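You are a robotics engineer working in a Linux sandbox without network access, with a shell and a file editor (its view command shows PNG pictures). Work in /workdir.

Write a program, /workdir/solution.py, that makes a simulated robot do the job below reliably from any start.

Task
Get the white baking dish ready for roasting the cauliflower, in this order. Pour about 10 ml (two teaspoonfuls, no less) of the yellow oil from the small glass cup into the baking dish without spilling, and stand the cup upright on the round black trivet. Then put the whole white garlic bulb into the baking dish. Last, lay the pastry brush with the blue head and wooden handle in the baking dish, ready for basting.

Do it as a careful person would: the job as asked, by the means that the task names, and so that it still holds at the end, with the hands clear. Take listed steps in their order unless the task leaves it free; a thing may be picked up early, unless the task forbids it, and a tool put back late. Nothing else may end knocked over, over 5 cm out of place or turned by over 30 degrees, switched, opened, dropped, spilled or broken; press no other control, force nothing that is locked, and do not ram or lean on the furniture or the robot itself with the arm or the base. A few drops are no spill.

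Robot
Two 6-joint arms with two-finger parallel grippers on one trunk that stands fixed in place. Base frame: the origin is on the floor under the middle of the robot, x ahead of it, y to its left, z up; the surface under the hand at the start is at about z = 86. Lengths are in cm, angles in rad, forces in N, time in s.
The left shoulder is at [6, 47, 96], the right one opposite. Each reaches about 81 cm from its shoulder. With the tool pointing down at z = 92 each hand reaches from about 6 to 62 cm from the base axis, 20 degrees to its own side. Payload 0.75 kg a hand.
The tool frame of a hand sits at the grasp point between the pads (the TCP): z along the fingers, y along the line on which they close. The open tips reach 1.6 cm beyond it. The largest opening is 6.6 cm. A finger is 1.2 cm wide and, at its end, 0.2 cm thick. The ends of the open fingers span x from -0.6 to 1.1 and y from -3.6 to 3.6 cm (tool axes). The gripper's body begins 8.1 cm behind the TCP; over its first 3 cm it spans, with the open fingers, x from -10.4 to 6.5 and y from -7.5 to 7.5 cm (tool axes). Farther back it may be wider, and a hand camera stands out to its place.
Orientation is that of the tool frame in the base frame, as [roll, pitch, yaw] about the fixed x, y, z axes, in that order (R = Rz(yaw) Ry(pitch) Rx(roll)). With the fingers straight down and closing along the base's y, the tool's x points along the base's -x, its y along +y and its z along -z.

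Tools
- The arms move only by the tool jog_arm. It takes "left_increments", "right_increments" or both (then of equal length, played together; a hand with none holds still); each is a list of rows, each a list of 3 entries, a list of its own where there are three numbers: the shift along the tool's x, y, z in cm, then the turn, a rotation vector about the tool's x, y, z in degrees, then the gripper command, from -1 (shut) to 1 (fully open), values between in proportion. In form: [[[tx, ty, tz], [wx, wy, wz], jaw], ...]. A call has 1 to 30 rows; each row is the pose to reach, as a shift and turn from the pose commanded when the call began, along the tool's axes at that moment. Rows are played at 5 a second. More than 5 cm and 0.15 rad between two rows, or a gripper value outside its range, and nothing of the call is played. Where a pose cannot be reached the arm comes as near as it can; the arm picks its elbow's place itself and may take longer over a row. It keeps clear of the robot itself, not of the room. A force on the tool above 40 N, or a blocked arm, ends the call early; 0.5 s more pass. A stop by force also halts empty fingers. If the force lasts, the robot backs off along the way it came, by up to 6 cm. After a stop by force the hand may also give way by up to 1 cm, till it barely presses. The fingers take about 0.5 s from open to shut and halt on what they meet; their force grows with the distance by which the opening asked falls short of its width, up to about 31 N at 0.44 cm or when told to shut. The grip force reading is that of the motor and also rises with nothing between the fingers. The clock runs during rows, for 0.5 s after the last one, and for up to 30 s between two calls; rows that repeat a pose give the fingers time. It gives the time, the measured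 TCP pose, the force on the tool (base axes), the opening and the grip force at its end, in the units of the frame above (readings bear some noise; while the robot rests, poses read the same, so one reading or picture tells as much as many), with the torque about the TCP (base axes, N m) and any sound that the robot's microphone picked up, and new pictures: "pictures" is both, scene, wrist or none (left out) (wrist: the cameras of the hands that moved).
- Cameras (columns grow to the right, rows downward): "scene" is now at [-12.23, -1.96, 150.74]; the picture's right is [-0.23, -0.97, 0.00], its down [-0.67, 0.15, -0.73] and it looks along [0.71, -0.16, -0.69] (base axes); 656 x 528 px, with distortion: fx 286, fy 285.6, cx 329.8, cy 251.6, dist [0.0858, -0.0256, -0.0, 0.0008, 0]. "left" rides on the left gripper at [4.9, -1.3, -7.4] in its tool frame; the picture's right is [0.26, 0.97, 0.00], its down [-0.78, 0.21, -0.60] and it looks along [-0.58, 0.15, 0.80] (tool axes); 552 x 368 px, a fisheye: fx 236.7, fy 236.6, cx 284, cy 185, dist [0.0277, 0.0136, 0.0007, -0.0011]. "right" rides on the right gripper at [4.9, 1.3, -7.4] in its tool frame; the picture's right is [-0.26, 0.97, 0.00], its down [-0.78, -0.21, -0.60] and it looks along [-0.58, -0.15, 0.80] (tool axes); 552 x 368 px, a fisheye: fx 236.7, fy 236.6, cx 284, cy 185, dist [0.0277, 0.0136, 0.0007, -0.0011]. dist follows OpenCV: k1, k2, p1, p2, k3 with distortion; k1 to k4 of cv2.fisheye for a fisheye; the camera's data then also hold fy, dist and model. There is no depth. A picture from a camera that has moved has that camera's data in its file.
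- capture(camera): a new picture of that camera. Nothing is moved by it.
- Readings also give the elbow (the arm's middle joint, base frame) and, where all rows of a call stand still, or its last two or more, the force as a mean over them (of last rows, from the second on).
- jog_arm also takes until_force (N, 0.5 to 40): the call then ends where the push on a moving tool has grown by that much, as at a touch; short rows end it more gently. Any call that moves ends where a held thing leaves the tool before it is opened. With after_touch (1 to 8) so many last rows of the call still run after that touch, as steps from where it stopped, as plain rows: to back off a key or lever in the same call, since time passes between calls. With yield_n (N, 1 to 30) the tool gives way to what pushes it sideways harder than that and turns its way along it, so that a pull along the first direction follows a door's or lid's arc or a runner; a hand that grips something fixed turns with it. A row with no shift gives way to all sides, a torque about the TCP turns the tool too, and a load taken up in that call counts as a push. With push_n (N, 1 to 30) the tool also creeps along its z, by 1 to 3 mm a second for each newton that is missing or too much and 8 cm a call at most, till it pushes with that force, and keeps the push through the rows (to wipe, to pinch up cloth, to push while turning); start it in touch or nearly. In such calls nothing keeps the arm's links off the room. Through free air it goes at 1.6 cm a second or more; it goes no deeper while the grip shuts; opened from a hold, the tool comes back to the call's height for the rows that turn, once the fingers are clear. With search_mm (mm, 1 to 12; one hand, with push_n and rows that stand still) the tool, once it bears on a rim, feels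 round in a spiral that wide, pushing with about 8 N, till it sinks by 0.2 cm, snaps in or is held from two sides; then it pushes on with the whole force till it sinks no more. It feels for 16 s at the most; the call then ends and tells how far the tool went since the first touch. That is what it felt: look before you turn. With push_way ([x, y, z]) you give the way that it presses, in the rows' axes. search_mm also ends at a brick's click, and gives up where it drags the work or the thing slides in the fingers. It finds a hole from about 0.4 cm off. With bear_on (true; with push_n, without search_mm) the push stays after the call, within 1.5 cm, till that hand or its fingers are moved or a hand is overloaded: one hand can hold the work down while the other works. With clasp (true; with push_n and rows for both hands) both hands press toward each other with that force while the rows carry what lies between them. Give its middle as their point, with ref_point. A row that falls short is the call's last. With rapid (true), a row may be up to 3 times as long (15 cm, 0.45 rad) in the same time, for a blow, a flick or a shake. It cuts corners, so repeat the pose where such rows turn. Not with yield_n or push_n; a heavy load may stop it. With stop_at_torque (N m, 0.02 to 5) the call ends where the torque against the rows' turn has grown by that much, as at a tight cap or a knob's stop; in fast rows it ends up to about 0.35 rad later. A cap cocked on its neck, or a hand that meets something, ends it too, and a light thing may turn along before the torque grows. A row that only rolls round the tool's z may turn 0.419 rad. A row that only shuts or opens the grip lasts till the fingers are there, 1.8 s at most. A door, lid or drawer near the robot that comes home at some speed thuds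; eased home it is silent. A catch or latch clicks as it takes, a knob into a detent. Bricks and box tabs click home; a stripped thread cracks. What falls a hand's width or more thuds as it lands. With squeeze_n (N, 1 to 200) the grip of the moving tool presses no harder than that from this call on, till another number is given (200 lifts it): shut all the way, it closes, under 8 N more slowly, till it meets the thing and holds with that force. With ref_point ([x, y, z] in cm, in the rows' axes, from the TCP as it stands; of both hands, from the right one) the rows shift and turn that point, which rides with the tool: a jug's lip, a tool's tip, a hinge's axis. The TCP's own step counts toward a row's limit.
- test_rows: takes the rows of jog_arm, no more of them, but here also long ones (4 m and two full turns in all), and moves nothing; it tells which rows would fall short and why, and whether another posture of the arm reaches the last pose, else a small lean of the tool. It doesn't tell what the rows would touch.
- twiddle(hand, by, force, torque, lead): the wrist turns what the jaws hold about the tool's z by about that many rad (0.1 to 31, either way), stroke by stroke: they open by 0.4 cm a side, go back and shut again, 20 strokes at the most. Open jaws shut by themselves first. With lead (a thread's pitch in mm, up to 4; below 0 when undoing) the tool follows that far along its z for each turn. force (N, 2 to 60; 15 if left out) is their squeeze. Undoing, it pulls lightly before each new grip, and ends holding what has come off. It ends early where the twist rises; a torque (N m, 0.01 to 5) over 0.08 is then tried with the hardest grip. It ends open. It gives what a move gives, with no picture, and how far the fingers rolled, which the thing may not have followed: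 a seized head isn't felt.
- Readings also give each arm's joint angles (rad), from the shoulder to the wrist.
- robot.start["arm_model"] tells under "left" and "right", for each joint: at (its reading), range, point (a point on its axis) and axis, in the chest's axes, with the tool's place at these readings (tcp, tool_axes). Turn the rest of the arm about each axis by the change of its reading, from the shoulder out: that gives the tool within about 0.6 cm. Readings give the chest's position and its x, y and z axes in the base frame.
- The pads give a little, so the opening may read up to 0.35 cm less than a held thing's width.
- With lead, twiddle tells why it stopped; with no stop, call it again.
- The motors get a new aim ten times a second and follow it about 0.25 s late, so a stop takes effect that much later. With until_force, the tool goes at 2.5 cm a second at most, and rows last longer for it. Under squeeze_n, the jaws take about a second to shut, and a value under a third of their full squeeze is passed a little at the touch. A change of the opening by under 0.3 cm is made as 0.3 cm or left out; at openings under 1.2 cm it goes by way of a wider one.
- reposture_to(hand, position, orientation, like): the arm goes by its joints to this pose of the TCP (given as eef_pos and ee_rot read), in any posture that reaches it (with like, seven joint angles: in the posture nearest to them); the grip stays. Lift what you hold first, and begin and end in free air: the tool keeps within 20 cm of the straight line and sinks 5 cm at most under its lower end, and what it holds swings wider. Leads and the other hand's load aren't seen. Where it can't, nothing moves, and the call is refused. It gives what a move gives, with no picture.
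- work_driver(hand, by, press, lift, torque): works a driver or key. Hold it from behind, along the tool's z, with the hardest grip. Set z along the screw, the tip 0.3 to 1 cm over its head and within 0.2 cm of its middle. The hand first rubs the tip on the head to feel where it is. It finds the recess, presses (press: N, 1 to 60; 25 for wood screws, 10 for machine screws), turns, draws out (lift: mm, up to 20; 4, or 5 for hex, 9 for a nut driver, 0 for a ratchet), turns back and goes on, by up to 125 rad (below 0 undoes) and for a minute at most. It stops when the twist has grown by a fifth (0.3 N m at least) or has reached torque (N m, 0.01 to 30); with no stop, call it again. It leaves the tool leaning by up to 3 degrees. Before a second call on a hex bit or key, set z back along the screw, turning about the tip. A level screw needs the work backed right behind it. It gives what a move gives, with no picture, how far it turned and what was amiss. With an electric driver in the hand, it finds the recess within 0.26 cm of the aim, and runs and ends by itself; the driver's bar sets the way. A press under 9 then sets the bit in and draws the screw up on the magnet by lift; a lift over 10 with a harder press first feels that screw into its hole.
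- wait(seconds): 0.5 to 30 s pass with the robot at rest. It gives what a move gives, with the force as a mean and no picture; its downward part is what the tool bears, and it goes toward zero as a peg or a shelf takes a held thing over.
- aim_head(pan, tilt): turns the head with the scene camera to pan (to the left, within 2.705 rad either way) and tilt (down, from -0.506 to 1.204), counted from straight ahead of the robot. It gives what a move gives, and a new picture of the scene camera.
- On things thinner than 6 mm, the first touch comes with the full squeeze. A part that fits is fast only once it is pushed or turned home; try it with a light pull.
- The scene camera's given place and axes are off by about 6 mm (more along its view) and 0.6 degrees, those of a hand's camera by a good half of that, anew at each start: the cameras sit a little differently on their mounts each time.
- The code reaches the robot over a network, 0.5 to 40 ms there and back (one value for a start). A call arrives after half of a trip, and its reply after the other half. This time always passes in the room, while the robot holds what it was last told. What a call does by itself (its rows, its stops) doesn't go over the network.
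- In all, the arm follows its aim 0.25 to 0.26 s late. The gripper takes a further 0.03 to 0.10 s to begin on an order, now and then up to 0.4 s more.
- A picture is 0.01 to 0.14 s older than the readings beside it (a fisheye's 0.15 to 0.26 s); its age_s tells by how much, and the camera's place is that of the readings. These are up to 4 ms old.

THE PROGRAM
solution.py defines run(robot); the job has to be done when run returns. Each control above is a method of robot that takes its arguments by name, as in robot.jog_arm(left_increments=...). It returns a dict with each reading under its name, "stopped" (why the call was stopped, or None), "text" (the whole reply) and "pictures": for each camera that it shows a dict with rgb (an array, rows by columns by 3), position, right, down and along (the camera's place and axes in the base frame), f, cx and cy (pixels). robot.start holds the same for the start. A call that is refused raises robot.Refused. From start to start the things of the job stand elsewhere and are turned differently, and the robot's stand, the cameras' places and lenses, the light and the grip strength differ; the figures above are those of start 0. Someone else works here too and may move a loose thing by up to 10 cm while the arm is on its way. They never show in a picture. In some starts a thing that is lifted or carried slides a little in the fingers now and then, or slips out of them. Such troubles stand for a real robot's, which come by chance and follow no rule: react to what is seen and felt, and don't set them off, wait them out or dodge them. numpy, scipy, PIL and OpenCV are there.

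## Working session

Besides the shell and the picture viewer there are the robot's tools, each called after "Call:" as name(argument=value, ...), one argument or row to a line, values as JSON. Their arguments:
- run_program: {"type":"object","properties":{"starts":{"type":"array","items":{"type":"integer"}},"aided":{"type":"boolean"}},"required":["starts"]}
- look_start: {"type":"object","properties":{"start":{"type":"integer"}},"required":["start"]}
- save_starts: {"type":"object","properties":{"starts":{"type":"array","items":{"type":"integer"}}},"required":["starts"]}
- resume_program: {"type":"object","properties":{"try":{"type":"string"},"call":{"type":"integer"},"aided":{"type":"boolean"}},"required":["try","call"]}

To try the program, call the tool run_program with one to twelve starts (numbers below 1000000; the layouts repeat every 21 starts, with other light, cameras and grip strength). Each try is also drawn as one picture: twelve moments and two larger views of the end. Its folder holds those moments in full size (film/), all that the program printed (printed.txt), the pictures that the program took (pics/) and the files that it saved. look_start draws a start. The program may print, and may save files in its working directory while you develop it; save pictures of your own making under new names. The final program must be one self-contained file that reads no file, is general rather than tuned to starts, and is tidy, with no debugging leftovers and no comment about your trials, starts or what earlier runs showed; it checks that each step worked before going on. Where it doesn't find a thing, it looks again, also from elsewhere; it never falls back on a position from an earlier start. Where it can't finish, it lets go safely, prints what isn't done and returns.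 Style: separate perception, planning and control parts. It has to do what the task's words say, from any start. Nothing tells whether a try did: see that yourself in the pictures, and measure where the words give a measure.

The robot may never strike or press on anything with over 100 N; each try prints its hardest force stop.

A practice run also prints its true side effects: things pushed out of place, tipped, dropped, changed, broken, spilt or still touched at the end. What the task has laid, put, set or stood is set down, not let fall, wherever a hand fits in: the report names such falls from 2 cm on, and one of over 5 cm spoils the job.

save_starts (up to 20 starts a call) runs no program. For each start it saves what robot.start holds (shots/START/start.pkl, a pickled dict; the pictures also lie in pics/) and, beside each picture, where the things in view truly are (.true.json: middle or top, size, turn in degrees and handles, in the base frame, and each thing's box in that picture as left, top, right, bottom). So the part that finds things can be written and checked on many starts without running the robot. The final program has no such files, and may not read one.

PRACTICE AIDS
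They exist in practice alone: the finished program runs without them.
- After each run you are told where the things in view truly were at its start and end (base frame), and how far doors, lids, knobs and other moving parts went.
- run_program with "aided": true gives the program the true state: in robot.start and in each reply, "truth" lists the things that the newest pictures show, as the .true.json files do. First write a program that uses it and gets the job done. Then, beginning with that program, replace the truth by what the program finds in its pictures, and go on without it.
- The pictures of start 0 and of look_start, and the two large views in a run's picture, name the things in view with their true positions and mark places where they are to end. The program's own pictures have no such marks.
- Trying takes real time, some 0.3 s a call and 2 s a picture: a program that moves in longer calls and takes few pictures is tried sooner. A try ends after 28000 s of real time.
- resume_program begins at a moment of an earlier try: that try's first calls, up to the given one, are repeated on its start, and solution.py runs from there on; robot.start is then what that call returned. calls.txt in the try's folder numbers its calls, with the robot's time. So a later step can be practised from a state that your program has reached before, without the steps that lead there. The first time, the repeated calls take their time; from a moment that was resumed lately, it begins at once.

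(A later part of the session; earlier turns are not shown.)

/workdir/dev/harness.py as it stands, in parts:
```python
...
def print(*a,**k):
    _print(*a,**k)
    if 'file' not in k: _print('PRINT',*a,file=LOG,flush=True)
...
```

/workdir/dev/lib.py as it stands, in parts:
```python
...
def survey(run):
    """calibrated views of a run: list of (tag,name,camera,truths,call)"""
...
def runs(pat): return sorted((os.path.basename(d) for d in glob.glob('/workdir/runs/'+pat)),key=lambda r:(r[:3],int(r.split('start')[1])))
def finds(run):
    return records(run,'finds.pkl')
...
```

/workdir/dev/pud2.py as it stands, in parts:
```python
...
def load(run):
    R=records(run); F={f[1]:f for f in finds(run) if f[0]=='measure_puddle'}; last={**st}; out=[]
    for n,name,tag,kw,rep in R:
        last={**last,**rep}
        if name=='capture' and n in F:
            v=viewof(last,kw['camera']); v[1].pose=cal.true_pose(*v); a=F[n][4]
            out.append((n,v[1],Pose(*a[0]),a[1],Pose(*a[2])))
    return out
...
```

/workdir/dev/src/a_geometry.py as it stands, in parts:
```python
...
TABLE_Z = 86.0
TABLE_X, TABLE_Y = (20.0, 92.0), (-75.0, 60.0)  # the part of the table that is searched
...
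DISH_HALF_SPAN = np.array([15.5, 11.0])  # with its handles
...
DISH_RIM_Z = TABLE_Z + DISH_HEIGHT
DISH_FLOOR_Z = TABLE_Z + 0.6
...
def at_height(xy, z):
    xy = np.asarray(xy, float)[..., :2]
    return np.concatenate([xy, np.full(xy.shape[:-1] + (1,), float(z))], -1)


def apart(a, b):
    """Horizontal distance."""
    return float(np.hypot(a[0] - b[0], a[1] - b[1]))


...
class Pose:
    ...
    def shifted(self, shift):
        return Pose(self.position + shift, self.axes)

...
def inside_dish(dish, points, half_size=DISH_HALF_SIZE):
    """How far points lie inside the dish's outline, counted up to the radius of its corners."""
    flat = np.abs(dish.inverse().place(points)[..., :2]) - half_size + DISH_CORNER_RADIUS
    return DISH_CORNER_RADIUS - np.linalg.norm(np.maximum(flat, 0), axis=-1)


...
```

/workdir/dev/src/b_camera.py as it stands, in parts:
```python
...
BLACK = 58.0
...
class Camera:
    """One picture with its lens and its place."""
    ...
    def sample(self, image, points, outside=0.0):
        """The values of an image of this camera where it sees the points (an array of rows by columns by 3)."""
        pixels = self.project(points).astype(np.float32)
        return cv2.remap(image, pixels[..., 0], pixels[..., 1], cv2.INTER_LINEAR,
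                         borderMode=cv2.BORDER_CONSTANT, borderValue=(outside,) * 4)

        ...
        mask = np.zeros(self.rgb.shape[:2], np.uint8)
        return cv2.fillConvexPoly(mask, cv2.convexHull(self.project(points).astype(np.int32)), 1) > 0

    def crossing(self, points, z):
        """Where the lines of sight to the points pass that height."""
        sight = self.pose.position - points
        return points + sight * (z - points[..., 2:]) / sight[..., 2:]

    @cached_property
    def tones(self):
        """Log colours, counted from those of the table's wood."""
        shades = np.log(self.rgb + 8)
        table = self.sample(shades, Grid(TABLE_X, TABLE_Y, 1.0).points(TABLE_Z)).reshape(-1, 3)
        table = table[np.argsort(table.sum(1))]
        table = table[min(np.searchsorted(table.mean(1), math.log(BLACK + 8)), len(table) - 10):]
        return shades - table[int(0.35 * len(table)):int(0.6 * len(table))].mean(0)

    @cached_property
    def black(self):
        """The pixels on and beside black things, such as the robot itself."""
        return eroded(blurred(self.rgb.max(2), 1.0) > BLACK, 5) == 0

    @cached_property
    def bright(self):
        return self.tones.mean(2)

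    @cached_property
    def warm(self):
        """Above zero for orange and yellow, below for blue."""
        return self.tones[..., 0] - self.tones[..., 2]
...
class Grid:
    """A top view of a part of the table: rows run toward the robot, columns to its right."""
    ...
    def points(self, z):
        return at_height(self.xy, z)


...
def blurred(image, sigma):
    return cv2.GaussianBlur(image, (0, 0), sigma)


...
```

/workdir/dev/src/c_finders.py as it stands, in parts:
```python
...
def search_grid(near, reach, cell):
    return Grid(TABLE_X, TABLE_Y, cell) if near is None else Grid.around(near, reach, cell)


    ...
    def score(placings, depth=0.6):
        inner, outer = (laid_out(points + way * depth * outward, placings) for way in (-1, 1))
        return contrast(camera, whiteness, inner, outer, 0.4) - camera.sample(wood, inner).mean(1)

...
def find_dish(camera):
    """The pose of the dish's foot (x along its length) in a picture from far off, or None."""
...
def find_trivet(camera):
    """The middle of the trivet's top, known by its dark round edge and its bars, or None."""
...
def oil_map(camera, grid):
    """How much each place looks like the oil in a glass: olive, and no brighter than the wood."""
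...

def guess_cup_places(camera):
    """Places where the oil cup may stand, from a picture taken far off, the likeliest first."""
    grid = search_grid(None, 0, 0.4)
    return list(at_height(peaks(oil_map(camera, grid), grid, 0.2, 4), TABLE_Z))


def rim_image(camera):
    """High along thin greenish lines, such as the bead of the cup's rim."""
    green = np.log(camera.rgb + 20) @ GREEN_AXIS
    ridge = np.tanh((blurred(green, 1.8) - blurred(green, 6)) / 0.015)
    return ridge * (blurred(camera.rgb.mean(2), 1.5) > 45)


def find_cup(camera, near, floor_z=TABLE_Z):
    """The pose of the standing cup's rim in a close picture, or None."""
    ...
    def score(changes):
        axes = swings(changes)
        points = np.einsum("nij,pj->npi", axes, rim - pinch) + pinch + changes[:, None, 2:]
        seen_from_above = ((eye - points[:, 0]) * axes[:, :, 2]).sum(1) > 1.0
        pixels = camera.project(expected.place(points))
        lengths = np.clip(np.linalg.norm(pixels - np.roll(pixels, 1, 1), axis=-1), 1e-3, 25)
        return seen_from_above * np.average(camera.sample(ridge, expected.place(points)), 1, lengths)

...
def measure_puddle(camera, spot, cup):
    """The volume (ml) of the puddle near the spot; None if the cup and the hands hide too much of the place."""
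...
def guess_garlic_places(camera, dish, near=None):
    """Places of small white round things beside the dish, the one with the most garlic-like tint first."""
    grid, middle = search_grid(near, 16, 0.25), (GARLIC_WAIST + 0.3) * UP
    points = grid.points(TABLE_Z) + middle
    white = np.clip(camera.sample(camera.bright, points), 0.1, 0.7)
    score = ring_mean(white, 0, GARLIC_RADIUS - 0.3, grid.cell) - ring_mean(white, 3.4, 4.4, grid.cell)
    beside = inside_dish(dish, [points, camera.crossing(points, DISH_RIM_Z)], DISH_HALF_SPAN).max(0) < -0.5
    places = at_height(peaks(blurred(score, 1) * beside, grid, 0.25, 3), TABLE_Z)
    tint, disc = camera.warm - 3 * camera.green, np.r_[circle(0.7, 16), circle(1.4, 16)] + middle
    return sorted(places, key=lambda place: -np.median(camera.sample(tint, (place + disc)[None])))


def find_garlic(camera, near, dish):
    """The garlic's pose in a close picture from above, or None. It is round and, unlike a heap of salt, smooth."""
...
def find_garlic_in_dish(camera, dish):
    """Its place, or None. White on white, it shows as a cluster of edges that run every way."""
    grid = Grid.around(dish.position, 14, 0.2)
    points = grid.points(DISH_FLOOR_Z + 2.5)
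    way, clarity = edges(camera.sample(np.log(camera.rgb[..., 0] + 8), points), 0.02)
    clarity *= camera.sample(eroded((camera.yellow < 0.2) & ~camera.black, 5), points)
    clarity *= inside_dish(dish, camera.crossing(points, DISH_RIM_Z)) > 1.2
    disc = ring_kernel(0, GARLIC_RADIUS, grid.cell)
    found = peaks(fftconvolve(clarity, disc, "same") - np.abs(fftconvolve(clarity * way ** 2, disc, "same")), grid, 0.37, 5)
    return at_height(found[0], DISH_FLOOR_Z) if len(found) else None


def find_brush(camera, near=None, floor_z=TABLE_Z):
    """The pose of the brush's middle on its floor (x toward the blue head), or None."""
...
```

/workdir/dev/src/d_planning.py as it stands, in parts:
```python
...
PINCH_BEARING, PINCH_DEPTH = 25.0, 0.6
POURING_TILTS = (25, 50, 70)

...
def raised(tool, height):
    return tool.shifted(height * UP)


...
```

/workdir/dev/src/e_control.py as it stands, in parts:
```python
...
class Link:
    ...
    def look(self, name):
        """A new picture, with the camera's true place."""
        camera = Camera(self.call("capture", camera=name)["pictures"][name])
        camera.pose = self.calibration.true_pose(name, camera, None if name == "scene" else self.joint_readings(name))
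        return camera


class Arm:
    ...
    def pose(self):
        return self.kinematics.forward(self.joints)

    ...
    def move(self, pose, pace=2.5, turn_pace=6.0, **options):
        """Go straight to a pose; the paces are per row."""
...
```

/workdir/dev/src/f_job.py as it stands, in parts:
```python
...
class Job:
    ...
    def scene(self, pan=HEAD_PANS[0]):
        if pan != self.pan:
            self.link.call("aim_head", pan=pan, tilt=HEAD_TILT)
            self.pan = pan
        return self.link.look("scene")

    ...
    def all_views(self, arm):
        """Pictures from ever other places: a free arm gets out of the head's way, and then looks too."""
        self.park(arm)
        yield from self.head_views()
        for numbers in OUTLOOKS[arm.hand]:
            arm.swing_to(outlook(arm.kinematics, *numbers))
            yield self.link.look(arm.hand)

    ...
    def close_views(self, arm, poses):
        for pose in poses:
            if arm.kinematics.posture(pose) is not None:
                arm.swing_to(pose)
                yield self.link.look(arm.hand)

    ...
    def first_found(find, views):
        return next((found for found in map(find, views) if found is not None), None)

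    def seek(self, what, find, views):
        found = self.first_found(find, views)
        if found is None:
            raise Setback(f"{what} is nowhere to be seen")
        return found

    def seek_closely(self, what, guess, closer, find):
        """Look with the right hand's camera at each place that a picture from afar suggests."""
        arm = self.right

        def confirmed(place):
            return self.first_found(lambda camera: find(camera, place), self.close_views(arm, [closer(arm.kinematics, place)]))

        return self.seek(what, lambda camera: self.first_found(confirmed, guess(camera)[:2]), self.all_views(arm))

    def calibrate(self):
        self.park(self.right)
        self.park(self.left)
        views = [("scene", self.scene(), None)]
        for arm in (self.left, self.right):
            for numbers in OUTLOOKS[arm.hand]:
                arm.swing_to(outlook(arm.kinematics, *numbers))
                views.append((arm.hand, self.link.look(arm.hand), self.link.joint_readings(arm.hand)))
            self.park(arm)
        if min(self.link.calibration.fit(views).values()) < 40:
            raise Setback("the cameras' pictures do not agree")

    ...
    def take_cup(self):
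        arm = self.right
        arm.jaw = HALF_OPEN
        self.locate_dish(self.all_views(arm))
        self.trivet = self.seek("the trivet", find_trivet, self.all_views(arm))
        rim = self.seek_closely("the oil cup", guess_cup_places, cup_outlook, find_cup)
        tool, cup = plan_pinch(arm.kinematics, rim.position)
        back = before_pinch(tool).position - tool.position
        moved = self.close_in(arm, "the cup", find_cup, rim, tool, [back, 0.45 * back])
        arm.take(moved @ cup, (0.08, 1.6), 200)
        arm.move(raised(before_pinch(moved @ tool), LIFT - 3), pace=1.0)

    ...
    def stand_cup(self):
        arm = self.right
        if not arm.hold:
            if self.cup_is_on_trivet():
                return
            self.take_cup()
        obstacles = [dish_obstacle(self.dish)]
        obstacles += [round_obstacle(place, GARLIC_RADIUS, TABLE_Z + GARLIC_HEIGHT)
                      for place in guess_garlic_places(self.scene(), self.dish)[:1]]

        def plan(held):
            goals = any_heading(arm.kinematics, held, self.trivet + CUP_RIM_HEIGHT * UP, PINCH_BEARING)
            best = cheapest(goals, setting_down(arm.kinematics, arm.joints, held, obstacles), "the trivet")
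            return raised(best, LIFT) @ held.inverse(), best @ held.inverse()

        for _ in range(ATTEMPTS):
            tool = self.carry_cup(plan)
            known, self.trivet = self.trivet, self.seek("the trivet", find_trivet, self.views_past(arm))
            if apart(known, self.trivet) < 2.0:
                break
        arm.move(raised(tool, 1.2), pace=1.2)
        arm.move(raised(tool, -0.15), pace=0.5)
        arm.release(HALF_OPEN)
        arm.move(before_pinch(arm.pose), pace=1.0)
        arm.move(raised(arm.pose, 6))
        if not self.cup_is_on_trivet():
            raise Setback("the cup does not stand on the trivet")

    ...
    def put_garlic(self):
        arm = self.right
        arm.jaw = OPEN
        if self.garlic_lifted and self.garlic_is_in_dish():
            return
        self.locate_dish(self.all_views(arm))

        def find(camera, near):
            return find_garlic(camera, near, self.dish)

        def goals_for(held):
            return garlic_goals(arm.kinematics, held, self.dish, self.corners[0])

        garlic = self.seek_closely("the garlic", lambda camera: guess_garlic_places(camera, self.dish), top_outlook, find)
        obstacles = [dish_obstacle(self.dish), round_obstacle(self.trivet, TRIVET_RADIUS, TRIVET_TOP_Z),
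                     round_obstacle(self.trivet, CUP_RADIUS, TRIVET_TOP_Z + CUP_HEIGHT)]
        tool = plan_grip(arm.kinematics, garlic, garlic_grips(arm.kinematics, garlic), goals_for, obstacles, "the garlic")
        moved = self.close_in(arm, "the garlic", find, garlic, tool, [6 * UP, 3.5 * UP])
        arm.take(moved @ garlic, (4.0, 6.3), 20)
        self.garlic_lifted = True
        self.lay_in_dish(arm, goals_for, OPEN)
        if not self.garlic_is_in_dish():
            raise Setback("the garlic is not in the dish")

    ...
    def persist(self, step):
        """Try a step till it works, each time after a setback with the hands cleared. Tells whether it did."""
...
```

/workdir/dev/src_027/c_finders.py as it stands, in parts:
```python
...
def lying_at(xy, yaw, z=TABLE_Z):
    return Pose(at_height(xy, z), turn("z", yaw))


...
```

View /workdir/dev/v.png

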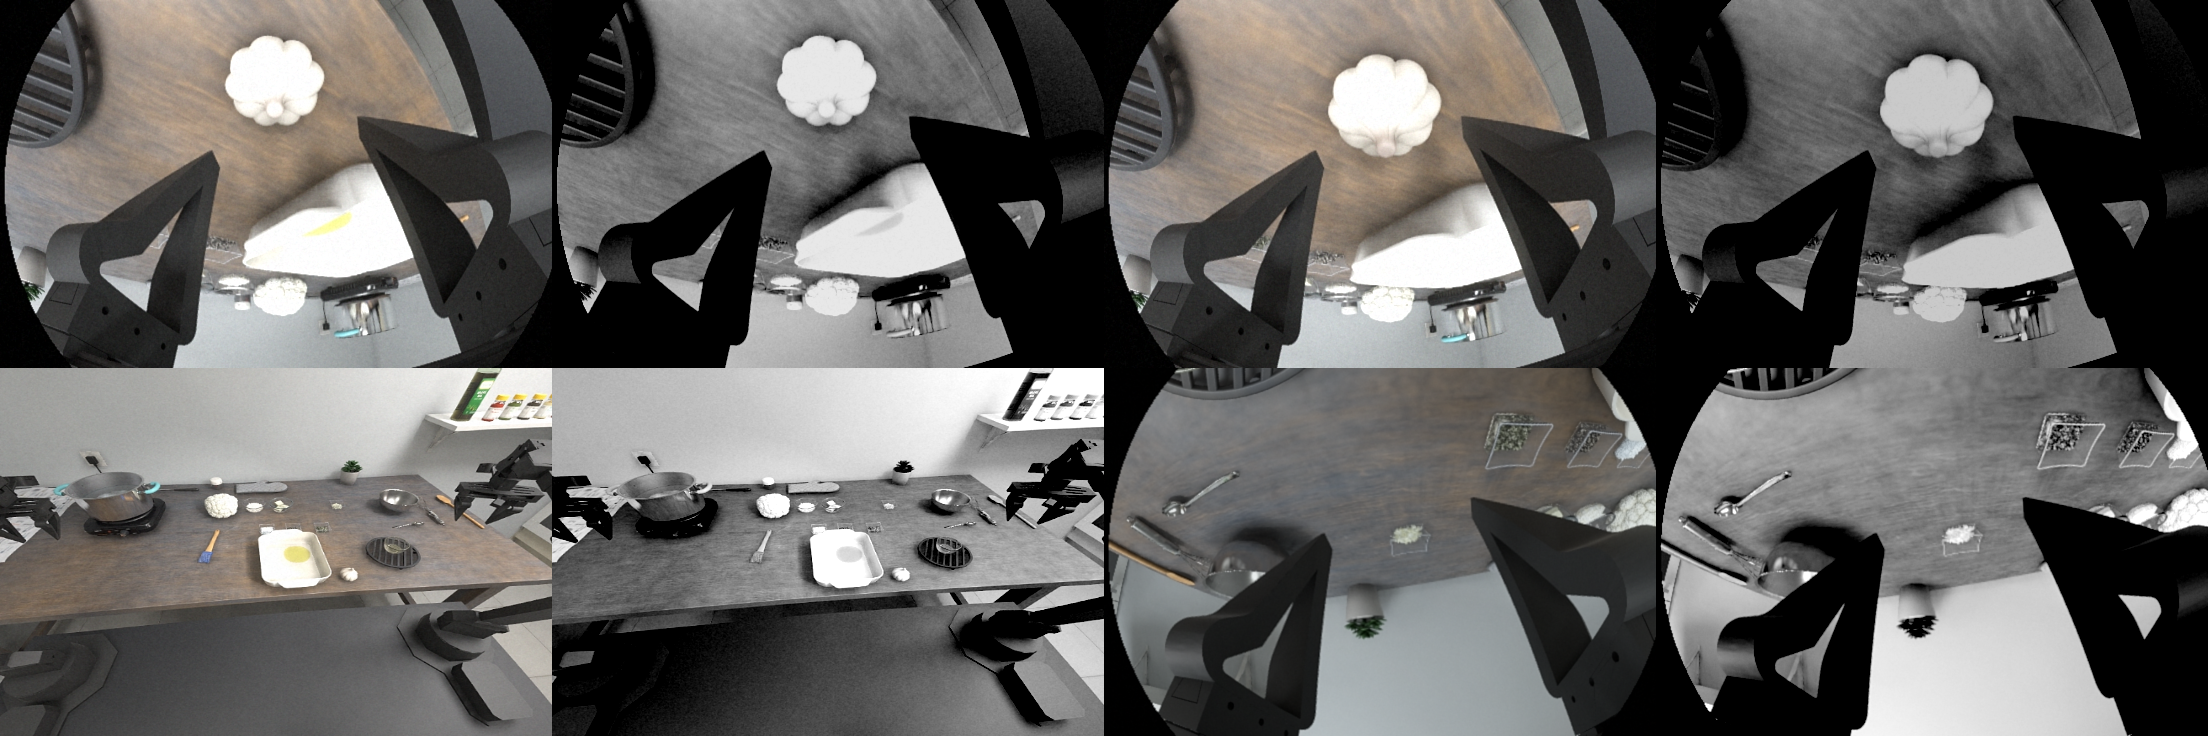

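```bash
cd /workdir/dev; cat > ed.py <<'E'
def edit(p,*pairs):
    p='/workdir/dev/src/'+p; s=open(p).read()
    for a,b in pairs:
        if isinstance(a,tuple):
            i=s.index(a[0]); j=s.index(a[1],i) if a[1] else len(s); s=s[:i]+b+s[j:]
        else:
            assert s.count(a)==1,(p,a,s.count(a)); s=s.replace(a,b)
    open(p,'w').write(s)
E
cat > hr.py <<'E'
from lib import *
H={'scene':[],'left':[],'right':[]}
def head(c): return float(math.log(263)-(np.log(c.rgb[0,0]+8)-c.tones[0,0]).mean())
for r in runs('02[6-9]_*'):
    for tag,name,c,T,n in survey(r)[::3]: H[name].append(head(c))
for s in range(40):
    st=pickle.load(open(f'/workdir/shots/{s}/start.pkl','rb')); H['scene'].append(head(Camera(st['pictures']['scene'])))
for k,v in H.items(): print(k,len(v),np.percentile(v,[0,2,10,50,90,100]))
E
python hr.py
```

```text
scene 225 [0.69 0.72 0.8  0.86 0.94 1.15]
left 255 [0.51 0.55 0.62 0.72 0.88 1.01]
right 171 [0.4  0.56 0.67 0.83 0.93 1.03]
```

```bash
cd /workdir/dev; python - <<'E'
from ed import edit
edit('b_camera.py',
(('    @cached_property\n    def tones','    @cached_property\n    def black'),'''    @cached_property
    def wood(self):
        """The log colour of the table's wood."""
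        table = np.log(self.sample(self.rgb, Grid(TABLE_X, TABLE_Y, 1.0).points(TABLE_Z)).reshape(-1, 3) + 8)
        table = table[np.argsort(table.sum(1))]
        table = table[min(np.searchsorted(table.mean(1), math.log(BLACK + 8)), len(table) - 10):]
        return table[int(0.35 * len(table)):int(0.6 * len(table))].mean(0)

    @cached_property
    def tones(self):
        """Log colours, counted from that of the wood."""
        return np.log(self.rgb + 8) - self.wood

'''),
('''        return self.tones.mean(2)
''','''        """Zero on the wood, and about 0.8 on white things even in an overexposed picture."""
        headroom = math.log(255 + 8) - float(self.wood.mean())
        return self.tones.mean(2) * 0.8 / min(max(headroom, 0.3), 0.8)
'''))
edit('c_finders.py',('points = grid.points(DISH_FLOOR_Z + 2.5)','points = grid.points(DISH_FLOOR_Z + 0.7)'))
E
cat > reg.py <<'E'
"""regression of the finders on all stored runs"""
from lib import *
from collections import defaultdict
R=defaultdict(list); Q=[]
_c=climb
def climb(*a,**k):
    r=_c(*a,**k); Q.append(r[1]); return r
_p=peaks; P=[]
def peaks(score,*a): P.append(score.max()); return _p(score,*a)
import lib; lib.climb=climb; lib.peaks=peaks
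for r in runs(sys.argv[1]):
    S={v[4]:v for v in survey(r)}
    for name,n,_,_,args,res in finds(r):
        if n not in S: continue
        tag,cam,c,T,_=S[n]; Q.clear(); P.clear()
        if 'baking dish' not in T: continue
        d=T['baking dish']; dish=lying_at(d['centre'],d['yaw'])
        def note(k,f,thing,q=None):
            p=None if f is None else getattr(f,'position',f); R[k].append((r[:3]+'_'+r[9:],n,np.inf if p is None else apart(p,T[thing]['centre']),q if q is not None else max(Q,default=0)))
        if name=='find_garlic': note(name,find_garlic(c,args[0],dish),'garlic bulb')
        if name=='find_cup': note(name+str(len(args)),find_cup(c,*args),'glass oil cup')
        if name=='find_brush' and len(args)<2: note(name+cam,find_brush(c,*args),'pastry brush')
        if name=='find_dish':
            note(name,find_dish(c),'baking dish'); P.clear(); g=find_garlic_in_dish(c,dish)
            if inside_dish(dish,np.array(T['garlic bulb']['centre']))>1: note('garlic in',g,'garlic bulb',P[0])
            else:
                note('garlic not in',np.array(T['garlic bulb']['centre']) if g is None else None,'garlic bulb',-P[0])
                G=[p for p in guess_garlic_places(c,dish) if apart(p,(6,-47))<68]; note('garlic guess',G[0] if G else None,'garlic bulb',-len(G))
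            if 'take_cup' in tag: G=guess_cup_places(c); note('cup guess',G[0] if G else None,'glass oil cup',-len(G))
        if name=='find_trivet': f=find_trivet(c); note(name,f,'trivet',P[0])
for k,v in R.items():
    e=np.array([x[2] for x in v]); q=np.array([x[3] for x in v]); ok=e<3
    print(k,len(v),'err',np.percentile(e[ok],[50,100]),'q',np.sort(q[ok])[:4],'bad',[(a,b,round(c,1),round(float(d),2)) for a,b,c,d in v if not c<3][:8])
E
python reg.py '02[6-9]_*'
```

```text
find_dish 111 err [0.5  2.05] q [0.17 0.19 0.2  0.21] bad []
garlic not in 68 err [0. 0.] q [-0.29 -0.28 -0.28 -0.28] bad []
garlic guess 68 err [0.52 1.1 ] q [-2 -2 -2 -2] bad []
cup guess 37 err [0.9  1.58] q [-12 -12 -11 -10] bad [('027_2', 100, 44.1, -12.0), ('027_2', 129, 44.2, -9.0), ('027_2', 157, 44.5, -12.0), ('027_2', 193, 44.8, -11.0), ('027_4', 112, 41.9, -8.0), ('027_11', 98, 31.6, -11.0), ('027_16', 83, 40.0, -6.0), ('028_2', 148, 42.9, -10.0)]
find_trivet 101 err [0.56 1.48] q [0.38 0.39 0.4  0.41] bad [('026_0', 88, inf, 0.3), ('026_3', 90, inf, 0.33), ('026_9', 88, inf, 0.29), ('026_14', 112, inf, 0.34), ('026_15', 83, inf, 0.36), ('026_18', 94, inf, 0.34), ('027_4', 100, inf, 0.35), ('027_4', 102, inf, 0.35)]
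find_cup1 94 err [0.52 1.41] q [0.45 0.48 0.49 0.49] bad [('027_2', 104, inf, 0.26), ('027_2', 133, inf, 0.26), ('027_2', 169, inf, 0.26), ('027_2', 197, inf, 0.25), ('027_4', 116, inf, 0.48), ('027_11', 102, inf, 0.26), ('027_16', 87, inf, 0.22), ('028_2', 152, inf, 0.25)]
find_cup2 41 err [0.54 1.22] q [0.46 0.48 0.5  0.51] bad []
find_garlic 70 err [0.58 1.06] q [0.59 0.62 0.63 0.63] bad [('027_16', 150, inf, 0.0), ('027_16', 152, inf, 0.42), ('027_16', 157, inf, 0.0), ('027_16', 159, inf, 0.4), ('028_19', 107, inf, 0.34), ('028_19', 109, inf, 0.15)]
garlic in 43 err [1.   2.91] q [0.47 0.47 0.47 0.47] bad [('028_5', 143, 7.4, 0.73), ('028_11', 158, 15.2, 0.8), ('028_12', 141, 8.6, 0.72), ('028_16', 153, 17.3, 0.69), ('028_17', 139, 15.9, 0.76)]
find_brushscene 28 err [0.53 1.23] q [0.51 0.52 0.52 0.52] bad []
find_brushleft 36 err [0.46 1.87] q [0.62 0.62 0.64 0.64] bad [('028_16', 133, inf, 0.0)]
```

```bash
cd /workdir/dev; python - <<'E'
from ed import edit
edit('c_finders.py',
(('def guess_cup_places','def rim_image'),'''def beside_dish(camera, dish, points):
    """Whether points lie neither in the dish nor behind it."""
    return inside_dish(dish, [points, camera.crossing(points, DISH_RIM_Z)], DISH_HALF_SPAN).max(0) < -0.5


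def guess_cup_places(camera, dish):
    """Places where the oil cup may stand, from a picture taken far off, the likeliest first."""
    grid = search_grid(None, 0, 0.4)
    score = oil_map(camera, grid) * beside_dish(camera, dish, grid.points(TABLE_Z + 1.5))
    return at_height(peaks(score, grid, 0.2, 4), TABLE_Z)


'''),
('''    beside = inside_dish(dish, [points, camera.crossing(points, DISH_RIM_Z)], DISH_HALF_SPAN).max(0) < -0.5
''',''),
('blurred(score, 1) * beside, grid','blurred(score, 1) * beside_dish(camera, dish, points), grid'))
edit('d_planning.py',('POURING_TILTS =','CUP_REACH, GARLIC_REACH = 81.0, 68.0  # from the shoulder\nPOURING_TILTS ='))
edit('f_job.py',
(('    def seek_closely','    def calibrate'),'''    def seek_closely(self, what, guess, reach, closer, find):
        """Look with the right hand's camera at the places within reach that a picture from afar suggests."""
        arm = self.right

        def confirm(place):
            views = self.close_views(arm, [closer(arm.kinematics, place)])
            return self.first_found(lambda camera: find(camera, place), views)

        def follow_up(camera):
            places = [place for place in guess(camera, self.dish) if apart(place, arm.kinematics.shoulder) < reach]
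            return self.first_found(confirm, places[:3])

        return self.seek(what, follow_up, self.all_views(arm))

'''),
('guess_cup_places, cup_outlook','guess_cup_places, CUP_REACH, cup_outlook'),
('lambda camera: guess_garlic_places(camera, self.dish), top_outlook','guess_garlic_places, GARLIC_REACH, top_outlook'),
('guess_garlic_places(self.scene(), self.dish)[:1]]','guess_garlic_places(self.scene(), self.dish)]'))
E
sed -i 's/G=guess_cup_places(c);/G=list(guess_cup_places(c,dish));/' reg.py
cat > x_pour.py <<'E'

def poured(self,pour):
    cup=self.right.pose@self.right.hold.held
    v=[measure_puddle(self.link.look(n),pour.spot,cup) for n in ('left','scene','right')]
    self.most=max(getattr(self,'most',0),v[0] or 0,0.85*(v[1] or 0))
    return self.most
Job.poured=poured
def experiment(robot):
    job=Job(robot)
    job.persist(job.calibrate); job.persist(job.pour_oil)
    p=job.right.pose; job.right.move(raised(p,12).shifted([0,-15,0])); job.scene()
E
python mk.py x_pour.py
```

```text
(no output)
```

Call:
run_program(
  starts=[2,44,46,49,50,51,54,56,59,61],
  aided=true,
)

```text
start 2: the program ran to its end; ended at 168 s after 119 calls; force stops 0; side effects: oil cup is still touched; picture: runs/029_start2/film.png
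truly, at the start (base frame, cm): glass oil cup middle [73.3, -22.0, 88.2], turned -168.0 degrees; baking dish middle [33.3, -1.5, 88.7], turned -101.0 degrees; trivet middle [39.5, -45.3, 86.9], turned -45.0 degrees; garlic bulb middle [37.6, -23.1, 88.6], turned -83.0 degrees; pastry brush middle [39.5, 22.9, 86.6], turned -163.0 degrees; hot plate dial middle [59.4, 55.5, 89.2], turned to -0.0 degrees (shut 0.0, open -240.0); seasoning dish middle [58.2, -21.8, 87.2], turned -91.0 degrees; steel pot middle [73.5, 58.5, 99.9], turned -90.0 degrees; pepper dish middle [58.8, -9.8, 87.2], turned -90.0 degrees; hot plate middle [73.4, 58.5, 89.7], turned -90.0 degrees
truly, at the end (base frame, cm): glass oil cup middle [32.2, -18.9, 107.3], turned -121.0 degrees; baking dish middle [33.3, -1.5, 88.7], turned -101.0 degrees; trivet middle [39.5, -45.3, 86.9], turned -45.0 degrees; garlic bulb middle [37.6, -23.1, 88.6], turned -83.0 degrees; pastry brush middle [39.5, 22.9, 86.6], turned -163.0 degrees; hot plate dial middle [59.4, 55.5, 89.2], turned to -0.0 degrees (shut 0.0, open -240.0); seasoning dish middle [58.2, -21.8, 87.2], turned -91.0 degrees; pepper dish middle [58.8, -9.8, 87.2], turned -90.0 degrees; salt dish middle [59.0, 1.0, 87.2], turned -91.0 degrees; steel pot middle [73.5, 58.5, 99.9], turned -90.0 degrees
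truly, parts that move: hot plate dial turns from 0 (shut) to -240 (open) degrees: -0 at the start, -0 to -0 on the way, -0 at the end
Poured about 12.3 ml.

start 44: the program ran to its end; ended at 158 s after 111 calls; force stops 0; side effects: oil cup is still touched; picture: runs/029_start44/film.png
truly, at the start (base frame, cm): glass oil cup middle [73.3, -22.0, 88.2], turned -168.0 degrees; baking dish middle [33.3, -1.5, 88.7], turned -101.0 degrees; trivet middle [39.5, -45.3, 86.9], turned -45.0 degrees; garlic bulb middle [37.6, -23.1, 88.6], turned -83.0 degrees; pastry brush middle [39.5, 22.9, 86.6], turned -163.0 degrees; hot plate dial middle [59.4, 55.5, 89.2], turned to -0.0 degrees (shut 0.0, open -240.0); seasoning dish middle [58.2, -21.8, 87.2], turned -91.0 degrees; steel pot middle [73.5, 58.5, 99.9], turned -90.0 degrees; hot plate middle [73.4, 58.5, 89.7], turned -90.0 degrees; pepper dish middle [58.8, -9.8, 87.2], turned -90.0 degrees
truly, at the end (base frame, cm): glass oil cup middle [32.2, -18.6, 106.9], turned -127.0 degrees; baking dish middle [33.3, -1.5, 88.7], turned -101.0 degrees; trivet middle [39.5, -45.3, 86.9], turned -45.0 degrees; garlic bulb middle [37.6, -23.1, 88.6], turned -83.0 degrees; pastry brush middle [39.5, 22.9, 86.6], turned -163.0 degrees; hot plate dial middle [59.4, 55.5, 89.2], turned to -0.0 degrees (shut 0.0, open -240.0); seasoning dish middle [58.2, -21.8, 87.2], turned -91.0 degrees; pepper dish middle [58.8, -9.8, 87.2], turned -90.0 degrees; salt dish middle [59.0, 1.0, 87.2], turned -91.0 degrees; steel pot middle [73.5, 58.5, 99.9], turned -90.0 degrees
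truly, parts that move: hot plate dial turns from 0 (shut) to -240 (open) degrees: -0 at the start, -0 to -0 on the way, -0 at the end
Poured about 12.7 ml.

start 46: the program ran to its end; ended at 182 s after 126 calls; force stops 0; side effects: oil cup is still touched; picture: runs/029_start46/film.png
truly, at the start (base frame, cm): glass oil cup middle [74.1, -18.3, 88.2], turned 172.0 degrees; baking dish middle [35.5, 10.4, 88.7], turned -174.0 degrees; trivet middle [36.5, -36.1, 86.9], turned 33.0 degrees; garlic bulb middle [35.8, -16.8, 88.6], turned -123.0 degrees; pastry brush middle [47.6, 36.7, 86.6], turned 139.0 degrees; teaspoon middle [57.5, -53.0, 86.7], turned -86.0 degrees; salt dish middle [59.0, 6.0, 87.2], turned -91.0 degrees
truly, at the end (base frame, cm): glass oil cup middle [33.7, -10.6, 107.3], turned -170.0 degrees; baking dish middle [35.5, 10.4, 88.7], turned -174.0 degrees; trivet middle [36.5, -36.1, 86.9], turned 33.0 degrees; garlic bulb middle [35.8, -16.8, 88.6], turned -123.0 degrees; pastry brush middle [47.6, 36.7, 86.6], turned 139.0 degrees; hot plate dial middle [59.4, 60.5, 89.2], turned to -0.0 degrees (shut 0.0, open -240.0); pepper dish middle [58.8, -4.8, 87.2], turned -90.0 degrees; seasoning dish middle [58.2, -16.9, 87.2], turned -91.0 degrees; salt dish middle [59.0, 6.0, 87.2], turned -91.0 degrees; steel pot middle [73.5, 63.5, 99.9], turned -90.0 degrees
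truly, parts that move: hot plate dial turns from 0 (shut) to -240 (open) degrees: -0 at the start, -0 to -0 on the way, -0 at the end
Poured about 12.1 ml.

start 49: the program ran to its end; ended at 170 s after 121 calls; force stops 0; side effects: oil cup is still touched; picture: runs/029_start49/film.png
truly, at the start (base frame, cm): glass oil cup middle [69.8, -26.6, 88.2], turned 34.0 degrees; baking dish middle [35.4, -9.8, 88.7], turned 1.0 degrees; trivet middle [34.8, -50.0, 86.9], turned -5.0 degrees; garlic bulb middle [38.6, -29.1, 88.6], turned 160.0 degrees; pastry brush middle [46.4, 23.7, 86.6], turned 20.0 degrees; hot plate dial middle [59.4, 50.5, 89.2], turned to -0.0 degrees (shut 0.0, open -240.0); seasoning dish middle [58.2, -26.9, 87.2], turned -91.0 degrees; steel pot middle [73.5, 53.5, 99.9], turned -90.0 degrees; pepper dish middle [58.8, -14.8, 87.2], turned -90.0 degrees; hot plate middle [73.4, 53.5, 89.7], turned -90.0 degrees
truly, at the end (base frame, cm): glass oil cup middle [32.8, -32.7, 107.1], turned 57.0 degrees; baking dish middle [35.4, -9.8, 88.7], turned 1.0 degrees; trivet middle [34.8, -50.0, 86.9], turned -5.0 degrees; garlic bulb middle [38.6, -29.1, 88.6], turned 160.0 degrees; pastry brush middle [46.4, 23.7, 86.6], turned 20.0 degrees; hot plate dial middle [59.4, 50.5, 89.2], turned to -0.0 degrees (shut 0.0, open -240.0); seasoning dish middle [58.2, -26.9, 87.2], turned -91.0 degrees; pepper dish middle [58.8, -14.8, 87.2], turned -90.0 degrees; steel pot middle [73.5, 53.5, 99.9], turned -90.0 degrees; hot plate middle [73.4, 53.5, 89.7], turned -90.0 degrees
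truly, parts that move: hot plate dial turns from 0 (shut) to -240 (open) degrees: -0 at the start, -0 to -0 on the way, -0 at the end
Poured about 11.9 ml.

start 50: the program ran to its end; ended at 158 s after 111 calls; force stops 0; side effects: oil cup is still touched; picture: runs/029_start50/film.png
truly, at the start (base frame, cm): glass oil cup middle [72.7, -23.3, 88.2], turned -14.0 degrees; baking dish middle [34.9, -8.9, 88.7], turned 174.0 degrees; trivet middle [41.8, -47.2, 86.9], turned -14.0 degrees; garlic bulb middle [33.6, -28.2, 88.6], turned 72.0 degrees; pastry brush middle [43.1, 18.0, 86.6], turned 161.0 degrees; hot plate dial middle [59.4, 50.5, 89.2], turned to -0.0 degrees (shut 0.0, open -240.0); steel pot middle [73.5, 53.5, 99.9], turned -90.0 degrees; seasoning dish middle [58.2, -26.8, 87.2], turned -91.0 degrees; hot plate middle [73.4, 53.5, 89.7], turned -90.0 degrees; pepper dish middle [58.8, -14.8, 87.2], turned -90.0 degrees
truly, at the end (base frame, cm): glass oil cup middle [34.9, -35.2, 107.2], turned 23.0 degrees; baking dish middle [34.9, -8.9, 88.7], turned 174.0 degrees; trivet middle [41.8, -47.2, 86.9], turned -14.0 degrees; garlic bulb middle [33.6, -28.2, 88.6], turned 72.0 degrees; pastry brush middle [43.1, 18.0, 86.6], turned 161.0 degrees; hot plate dial middle [59.4, 50.5, 89.2], turned to -0.0 degrees (shut 0.0, open -240.0); seasoning dish middle [58.2, -26.8, 87.2], turned -91.0 degrees; pepper dish middle [58.8, -14.8, 87.2], turned -90.0 degrees; steel pot middle [73.5, 53.5, 99.9], turned -90.0 degrees
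truly, parts that move: hot plate dial turns from 0 (shut) to -240 (open) degrees: -0 at the start, -0 to -0 on the way, -0 at the end
Poured about 13.1 ml.

start 51: the program ran to its end; ended at 161 s after 112 calls; force stops 0; side effects: oil cup is still touched; picture: runs/029_start51/film.png
truly, at the start (base frame, cm): glass oil cup middle [78.8, -28.2, 88.2], turned 127.0 degrees; baking dish middle [36.2, -12.8, 88.7], turned 173.0 degrees; trivet middle [41.0, -50.5, 86.9], turned -9.0 degrees; garlic bulb middle [34.5, -30.3, 88.6], turned -168.0 degrees; pastry brush middle [34.5, 28.2, 86.6], turned -82.0 degrees; hot plate dial middle [59.4, 50.5, 89.2], turned to -0.0 degrees (shut 0.0, open -240.0); seasoning dish middle [58.2, -26.9, 87.2], turned -91.0 degrees; pepper dish middle [58.8, -14.8, 87.2], turned -90.0 degrees
truly, at the end (base frame, cm): glass oil cup middle [36.9, -38.6, 107.5], turned 179.0 degrees; baking dish middle [36.2, -12.8, 88.7], turned 173.0 degrees; trivet middle [41.0, -50.5, 86.9], turned -9.0 degrees; garlic bulb middle [34.5, -30.3, 88.6], turned -168.0 degrees; pastry brush middle [34.5, 28.2, 86.6], turned -82.0 degrees; hot plate dial middle [59.4, 50.5, 89.2], turned to -0.0 degrees (shut 0.0, open -240.0); seasoning dish middle [58.2, -26.9, 87.2], turned -91.0 degrees; pepper dish middle [58.8, -14.8, 87.2], turned -90.0 degrees; teaspoon middle [57.5, -63.0, 86.7], turned -86.0 degrees; steel pot middle [73.5, 53.5, 99.9], turned -90.0 degrees
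truly, parts that move: hot plate dial turns from 0 (shut) to -240 (open) degrees: -0 at the start, -0 to -0 on the way, -0 at the end
Poured about 13.2 ml.

start 54: the program ran to its end; ended at 161 s after 111 calls; force stops 0; side effects: oil cup is still touched; picture: runs/029_start54/film.png
truly, at the start (base frame, cm): glass oil cup middle [73.1, -34.8, 88.2], turned -82.0 degrees; baking dish middle [42.5, -4.7, 88.7], turned 87.0 degrees; trivet middle [36.8, -45.4, 86.9], turned 167.0 degrees; garlic bulb middle [47.5, -28.1, 88.6], turned 145.0 degrees; pastry brush middle [45.6, 24.0, 86.6], turned -102.0 degrees; hot plate dial middle [64.4, 50.5, 89.2], turned to -0.0 degrees (shut 0.0, open -240.0); steel pot middle [78.5, 53.5, 99.9], turned -90.0 degrees; hot plate middle [78.4, 53.5, 89.7], turned -90.0 degrees
truly, at the end (base frame, cm): glass oil cup middle [39.2, -18.3, 107.0], turned -49.0 degrees; baking dish middle [42.5, -4.7, 88.7], turned 87.0 degrees; trivet middle [36.8, -45.4, 86.9], turned 167.0 degrees; garlic bulb middle [47.5, -28.1, 88.6], turned 145.0 degrees; pastry brush middle [45.6, 24.0, 86.6], turned -102.0 degrees; pepper dish middle [63.8, -14.8, 87.2], turned -90.0 degrees; seasoning dish middle [63.2, -26.8, 87.2], turned -91.0 degrees; salt dish middle [64.0, -4.0, 87.2], turned -91.0 degrees; hot plate dial middle [64.4, 50.5, 89.2], turned to -0.0 degrees (shut 0.0, open -240.0)
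truly, parts that move: hot plate dial turns from 0 (shut) to -240 (open) degrees: -0 at the start, -0 to -0 on the way, -0 at the end
Poured about 13.1 ml.

start 56: the program ran to its end; ended at 155 s after 109 calls; force stops 0; side effects: oil cup is still touched; picture: runs/029_start56/film.png
truly, at the start (base frame, cm): glass oil cup middle [79.3, -28.6, 88.2], turned 169.0 degrees; baking dish middle [43.0, -6.0, 88.7], turned -90.0 degrees; trivet middle [55.8, -42.8, 86.9], turned 82.0 degrees; garlic bulb middle [34.0, -36.9, 88.6], turned -95.0 degrees; pastry brush middle [37.1, 20.7, 86.6], turned -38.0 degrees; hot plate dial middle [64.4, 50.5, 89.2], turned to -0.0 degrees (shut 0.0, open -240.0); steel pot middle [78.5, 53.5, 99.9], turned -90.0 degrees; seasoning dish middle [63.2, -26.9, 87.2], turned -91.0 degrees; pepper dish middle [63.8, -14.8, 87.2], turned -90.0 degrees; hot plate middle [78.4, 53.5, 89.7], turned -90.0 degrees
truly, at the end (base frame, cm): glass oil cup middle [39.4, -20.1, 107.3], turned 177.0 degrees; baking dish middle [43.0, -6.0, 88.7], turned -90.0 degrees; trivet middle [55.8, -42.8, 86.9], turned 82.0 degrees; garlic bulb middle [34.0, -36.9, 88.6], turned -95.0 degrees; pastry brush middle [37.1, 20.7, 86.6], turned -38.0 degrees; pepper dish middle [63.8, -14.8, 87.2], turned -90.0 degrees; seasoning dish middle [63.2, -26.9, 87.2], turned -91.0 degrees; salt dish middle [64.0, -4.0, 87.2], turned -91.0 degrees; hot plate dial middle [64.4, 50.5, 89.2], turned to -0.0 degrees (shut 0.0, open -240.0)
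truly, parts that move: hot plate dial turns from 0 (shut) to -240 (open) degrees: -0 at the start, -0 to -0 on the way, -0 at the end
Poured about 13.4 ml.

start 59: the program ran to its end; ended at 158 s after 112 calls; force stops 0; side effects: oil cup is still touched; picture: runs/029_start59/film.png
truly, at the start (base frame, cm): glass oil cup middle [69.6, -21.9, 88.2], turned 53.0 degrees; baking dish middle [36.2, 0.2, 88.7], turned -106.0 degrees; trivet middle [32.3, -42.0, 86.9], turned -128.0 degrees; garlic bulb middle [42.5, -23.4, 88.6], turned -31.0 degrees; pastry brush middle [37.6, 25.2, 86.6], turned -176.0 degrees; salt dish middle [59.0, 1.0, 87.2], turned -91.0 degrees; pepper dish middle [58.8, -9.8, 87.2], turned -90.0 degrees; teaspoon middle [57.5, -58.0, 86.7], turned -86.0 degrees
truly, at the end (base frame, cm): glass oil cup middle [33.7, -16.1, 107.3], turned 84.0 degrees; baking dish middle [36.2, 0.2, 88.7], turned -106.0 degrees; trivet middle [32.3, -42.0, 86.9], turned -128.0 degrees; garlic bulb middle [42.5, -23.4, 88.6], turned -31.0 degrees; pastry brush middle [37.6, 25.2, 86.6], turned -176.0 degrees; hot plate dial middle [59.4, 55.5, 89.2], turned to -0.0 degrees (shut 0.0, open -240.0); seasoning dish middle [58.2, -21.8, 87.2], turned -91.0 degrees; pepper dish middle [58.8, -9.8, 87.2], turned -90.0 degrees; salt dish middle [59.0, 1.0, 87.2], turned -91.0 degrees; steel pot middle [73.5, 58.5, 99.9], turned -90.0 degrees
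truly, parts that move: hot plate dial turns from 0 (shut) to -240 (open) degrees: -0 at the start, -0 to -0 on the way, -0 at the end
Poured about 13.0 ml.

start 61: the program ran to its end; ended at 158 s after 111 calls; force stops 0; side effects: oil cup is still touched; picture: runs/029_start61/film.png
truly, at the start (base frame, cm): glass oil cup middle [68.0, -27.0, 88.2], turned -26.0 degrees; baking dish middle [38.6, -11.2, 88.7], turned 1.0 degrees; trivet middle [40.0, -48.2, 86.9], turned -26.0 degrees; garlic bulb middle [29.5, -28.8, 88.6], turned 69.0 degrees; pastry brush middle [51.3, 18.1, 86.6], turned 171.0 degrees; hot plate dial middle [59.4, 50.5, 89.2], turned to -0.0 degrees (shut 0.0, open -240.0); steel pot middle [73.5, 53.5, 99.9], turned -90.0 degrees; seasoning dish middle [58.2, -26.8, 87.2], turned -91.0 degrees; pepper dish middle [58.8, -14.8, 87.2], turned -90.0 degrees; hot plate middle [73.4, 53.5, 89.7], turned -90.0 degrees
truly, at the end (base frame, cm): glass oil cup middle [39.1, -35.1, 107.1], turned 27.0 degrees; baking dish middle [38.6, -11.2, 88.7], turned 1.0 degrees; trivet middle [40.0, -48.2, 86.9], turned -26.0 degrees; garlic bulb middle [29.5, -28.8, 88.6], turned 69.0 degrees; pastry brush middle [51.3, 18.1, 86.6], turned 171.0 degrees; seasoning dish middle [58.2, -26.8, 87.2], turned -91.0 degrees; hot plate dial middle [59.4, 50.5, 89.2], turned to -0.0 degrees (shut 0.0, open -240.0); pepper dish middle [58.8, -14.8, 87.2], turned -90.0 degrees; steel pot middle [73.5, 53.5, 99.9], turned -90.0 degrees; teaspoon middle [57.5, -63.0, 86.7], turned -86.0 degrees; salt dish middle [59.0, -4.0, 87.2], turned -91.0 degrees
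truly, parts that move: hot plate dial turns from 0 (shut) to -240 (open) degrees: -0 at the start, -0 to -0 on the way, -0 at the end
Poured about 13.3 ml.
```

```bash
cd /workdir; ls; ls dev dev/src runs | head -120; wc -l dev/src/*.py
```

```text
dev
pics
runs
shots
solution.py
start0
dev:
area.npy
ba.py
ba2.txt
ba6.txt
ba_005_start0.pkl
ba_005_start2.pkl
ba_005_start6.pkl
base.py
base2.py
cal0.py
cam.py
cupv.py
dm.py
e1.py
e2.py
e3.py
e4.py
e5.py
e6.py
e6h.py
e7.py
ed.py
fake.py
fitm.py
g1.py
g2.py
g3.py
g4.py
g5.py
harness.py
hc.py
hc2.py
hc3.py
hc4.py
held.py
held2.py
hr.py
kin.py
lay.py
lev.py
lib.py
list.py
m0.png
m1.png
mk.py
mont.py
p1.py
pud.py
pud2.py
pud3.py
pud4.py
pud5.py
pud6.py
reg.py
res.py
src
src_027
t.py
t2.py
tf.py
tp.py
tp2.py
tv.py
tv2.py
tv3.py
tv4.py
tv5.py
tv6.py
v.png
v1.py
v2.png
v2.py
v3.py
x_none.py
x_p1.py
x_plan.py
x_pour.py
x_state.py
x_survey.py

dev/src:
a_geometry.py
b_camera.py
c_finders.py
d_planning.py
e_control.py
f_job.py

runs:
002_start1
004_start0
005_start0
005_start2
005_start6
006_start0
007_start0
008_start0
009_start0
010_start0
011_start0
012_start0
013_start0
013_start1
013_start3
013_start4
013_start5
013_start7
014_start0
014_start1
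014_start10
014_start11
014_start3
014_start4
014_start5
014_start7
014_start8
014_start9
015_start15
016_start0
  194 dev/src/a_geometry.py
  267 dev/src/b_camera.py
  287 dev/src/c_finders.py
  285 dev/src/d_planning.py
  186 dev/src/e_control.py
  365 dev/src/f_job.py
 1584 total
```

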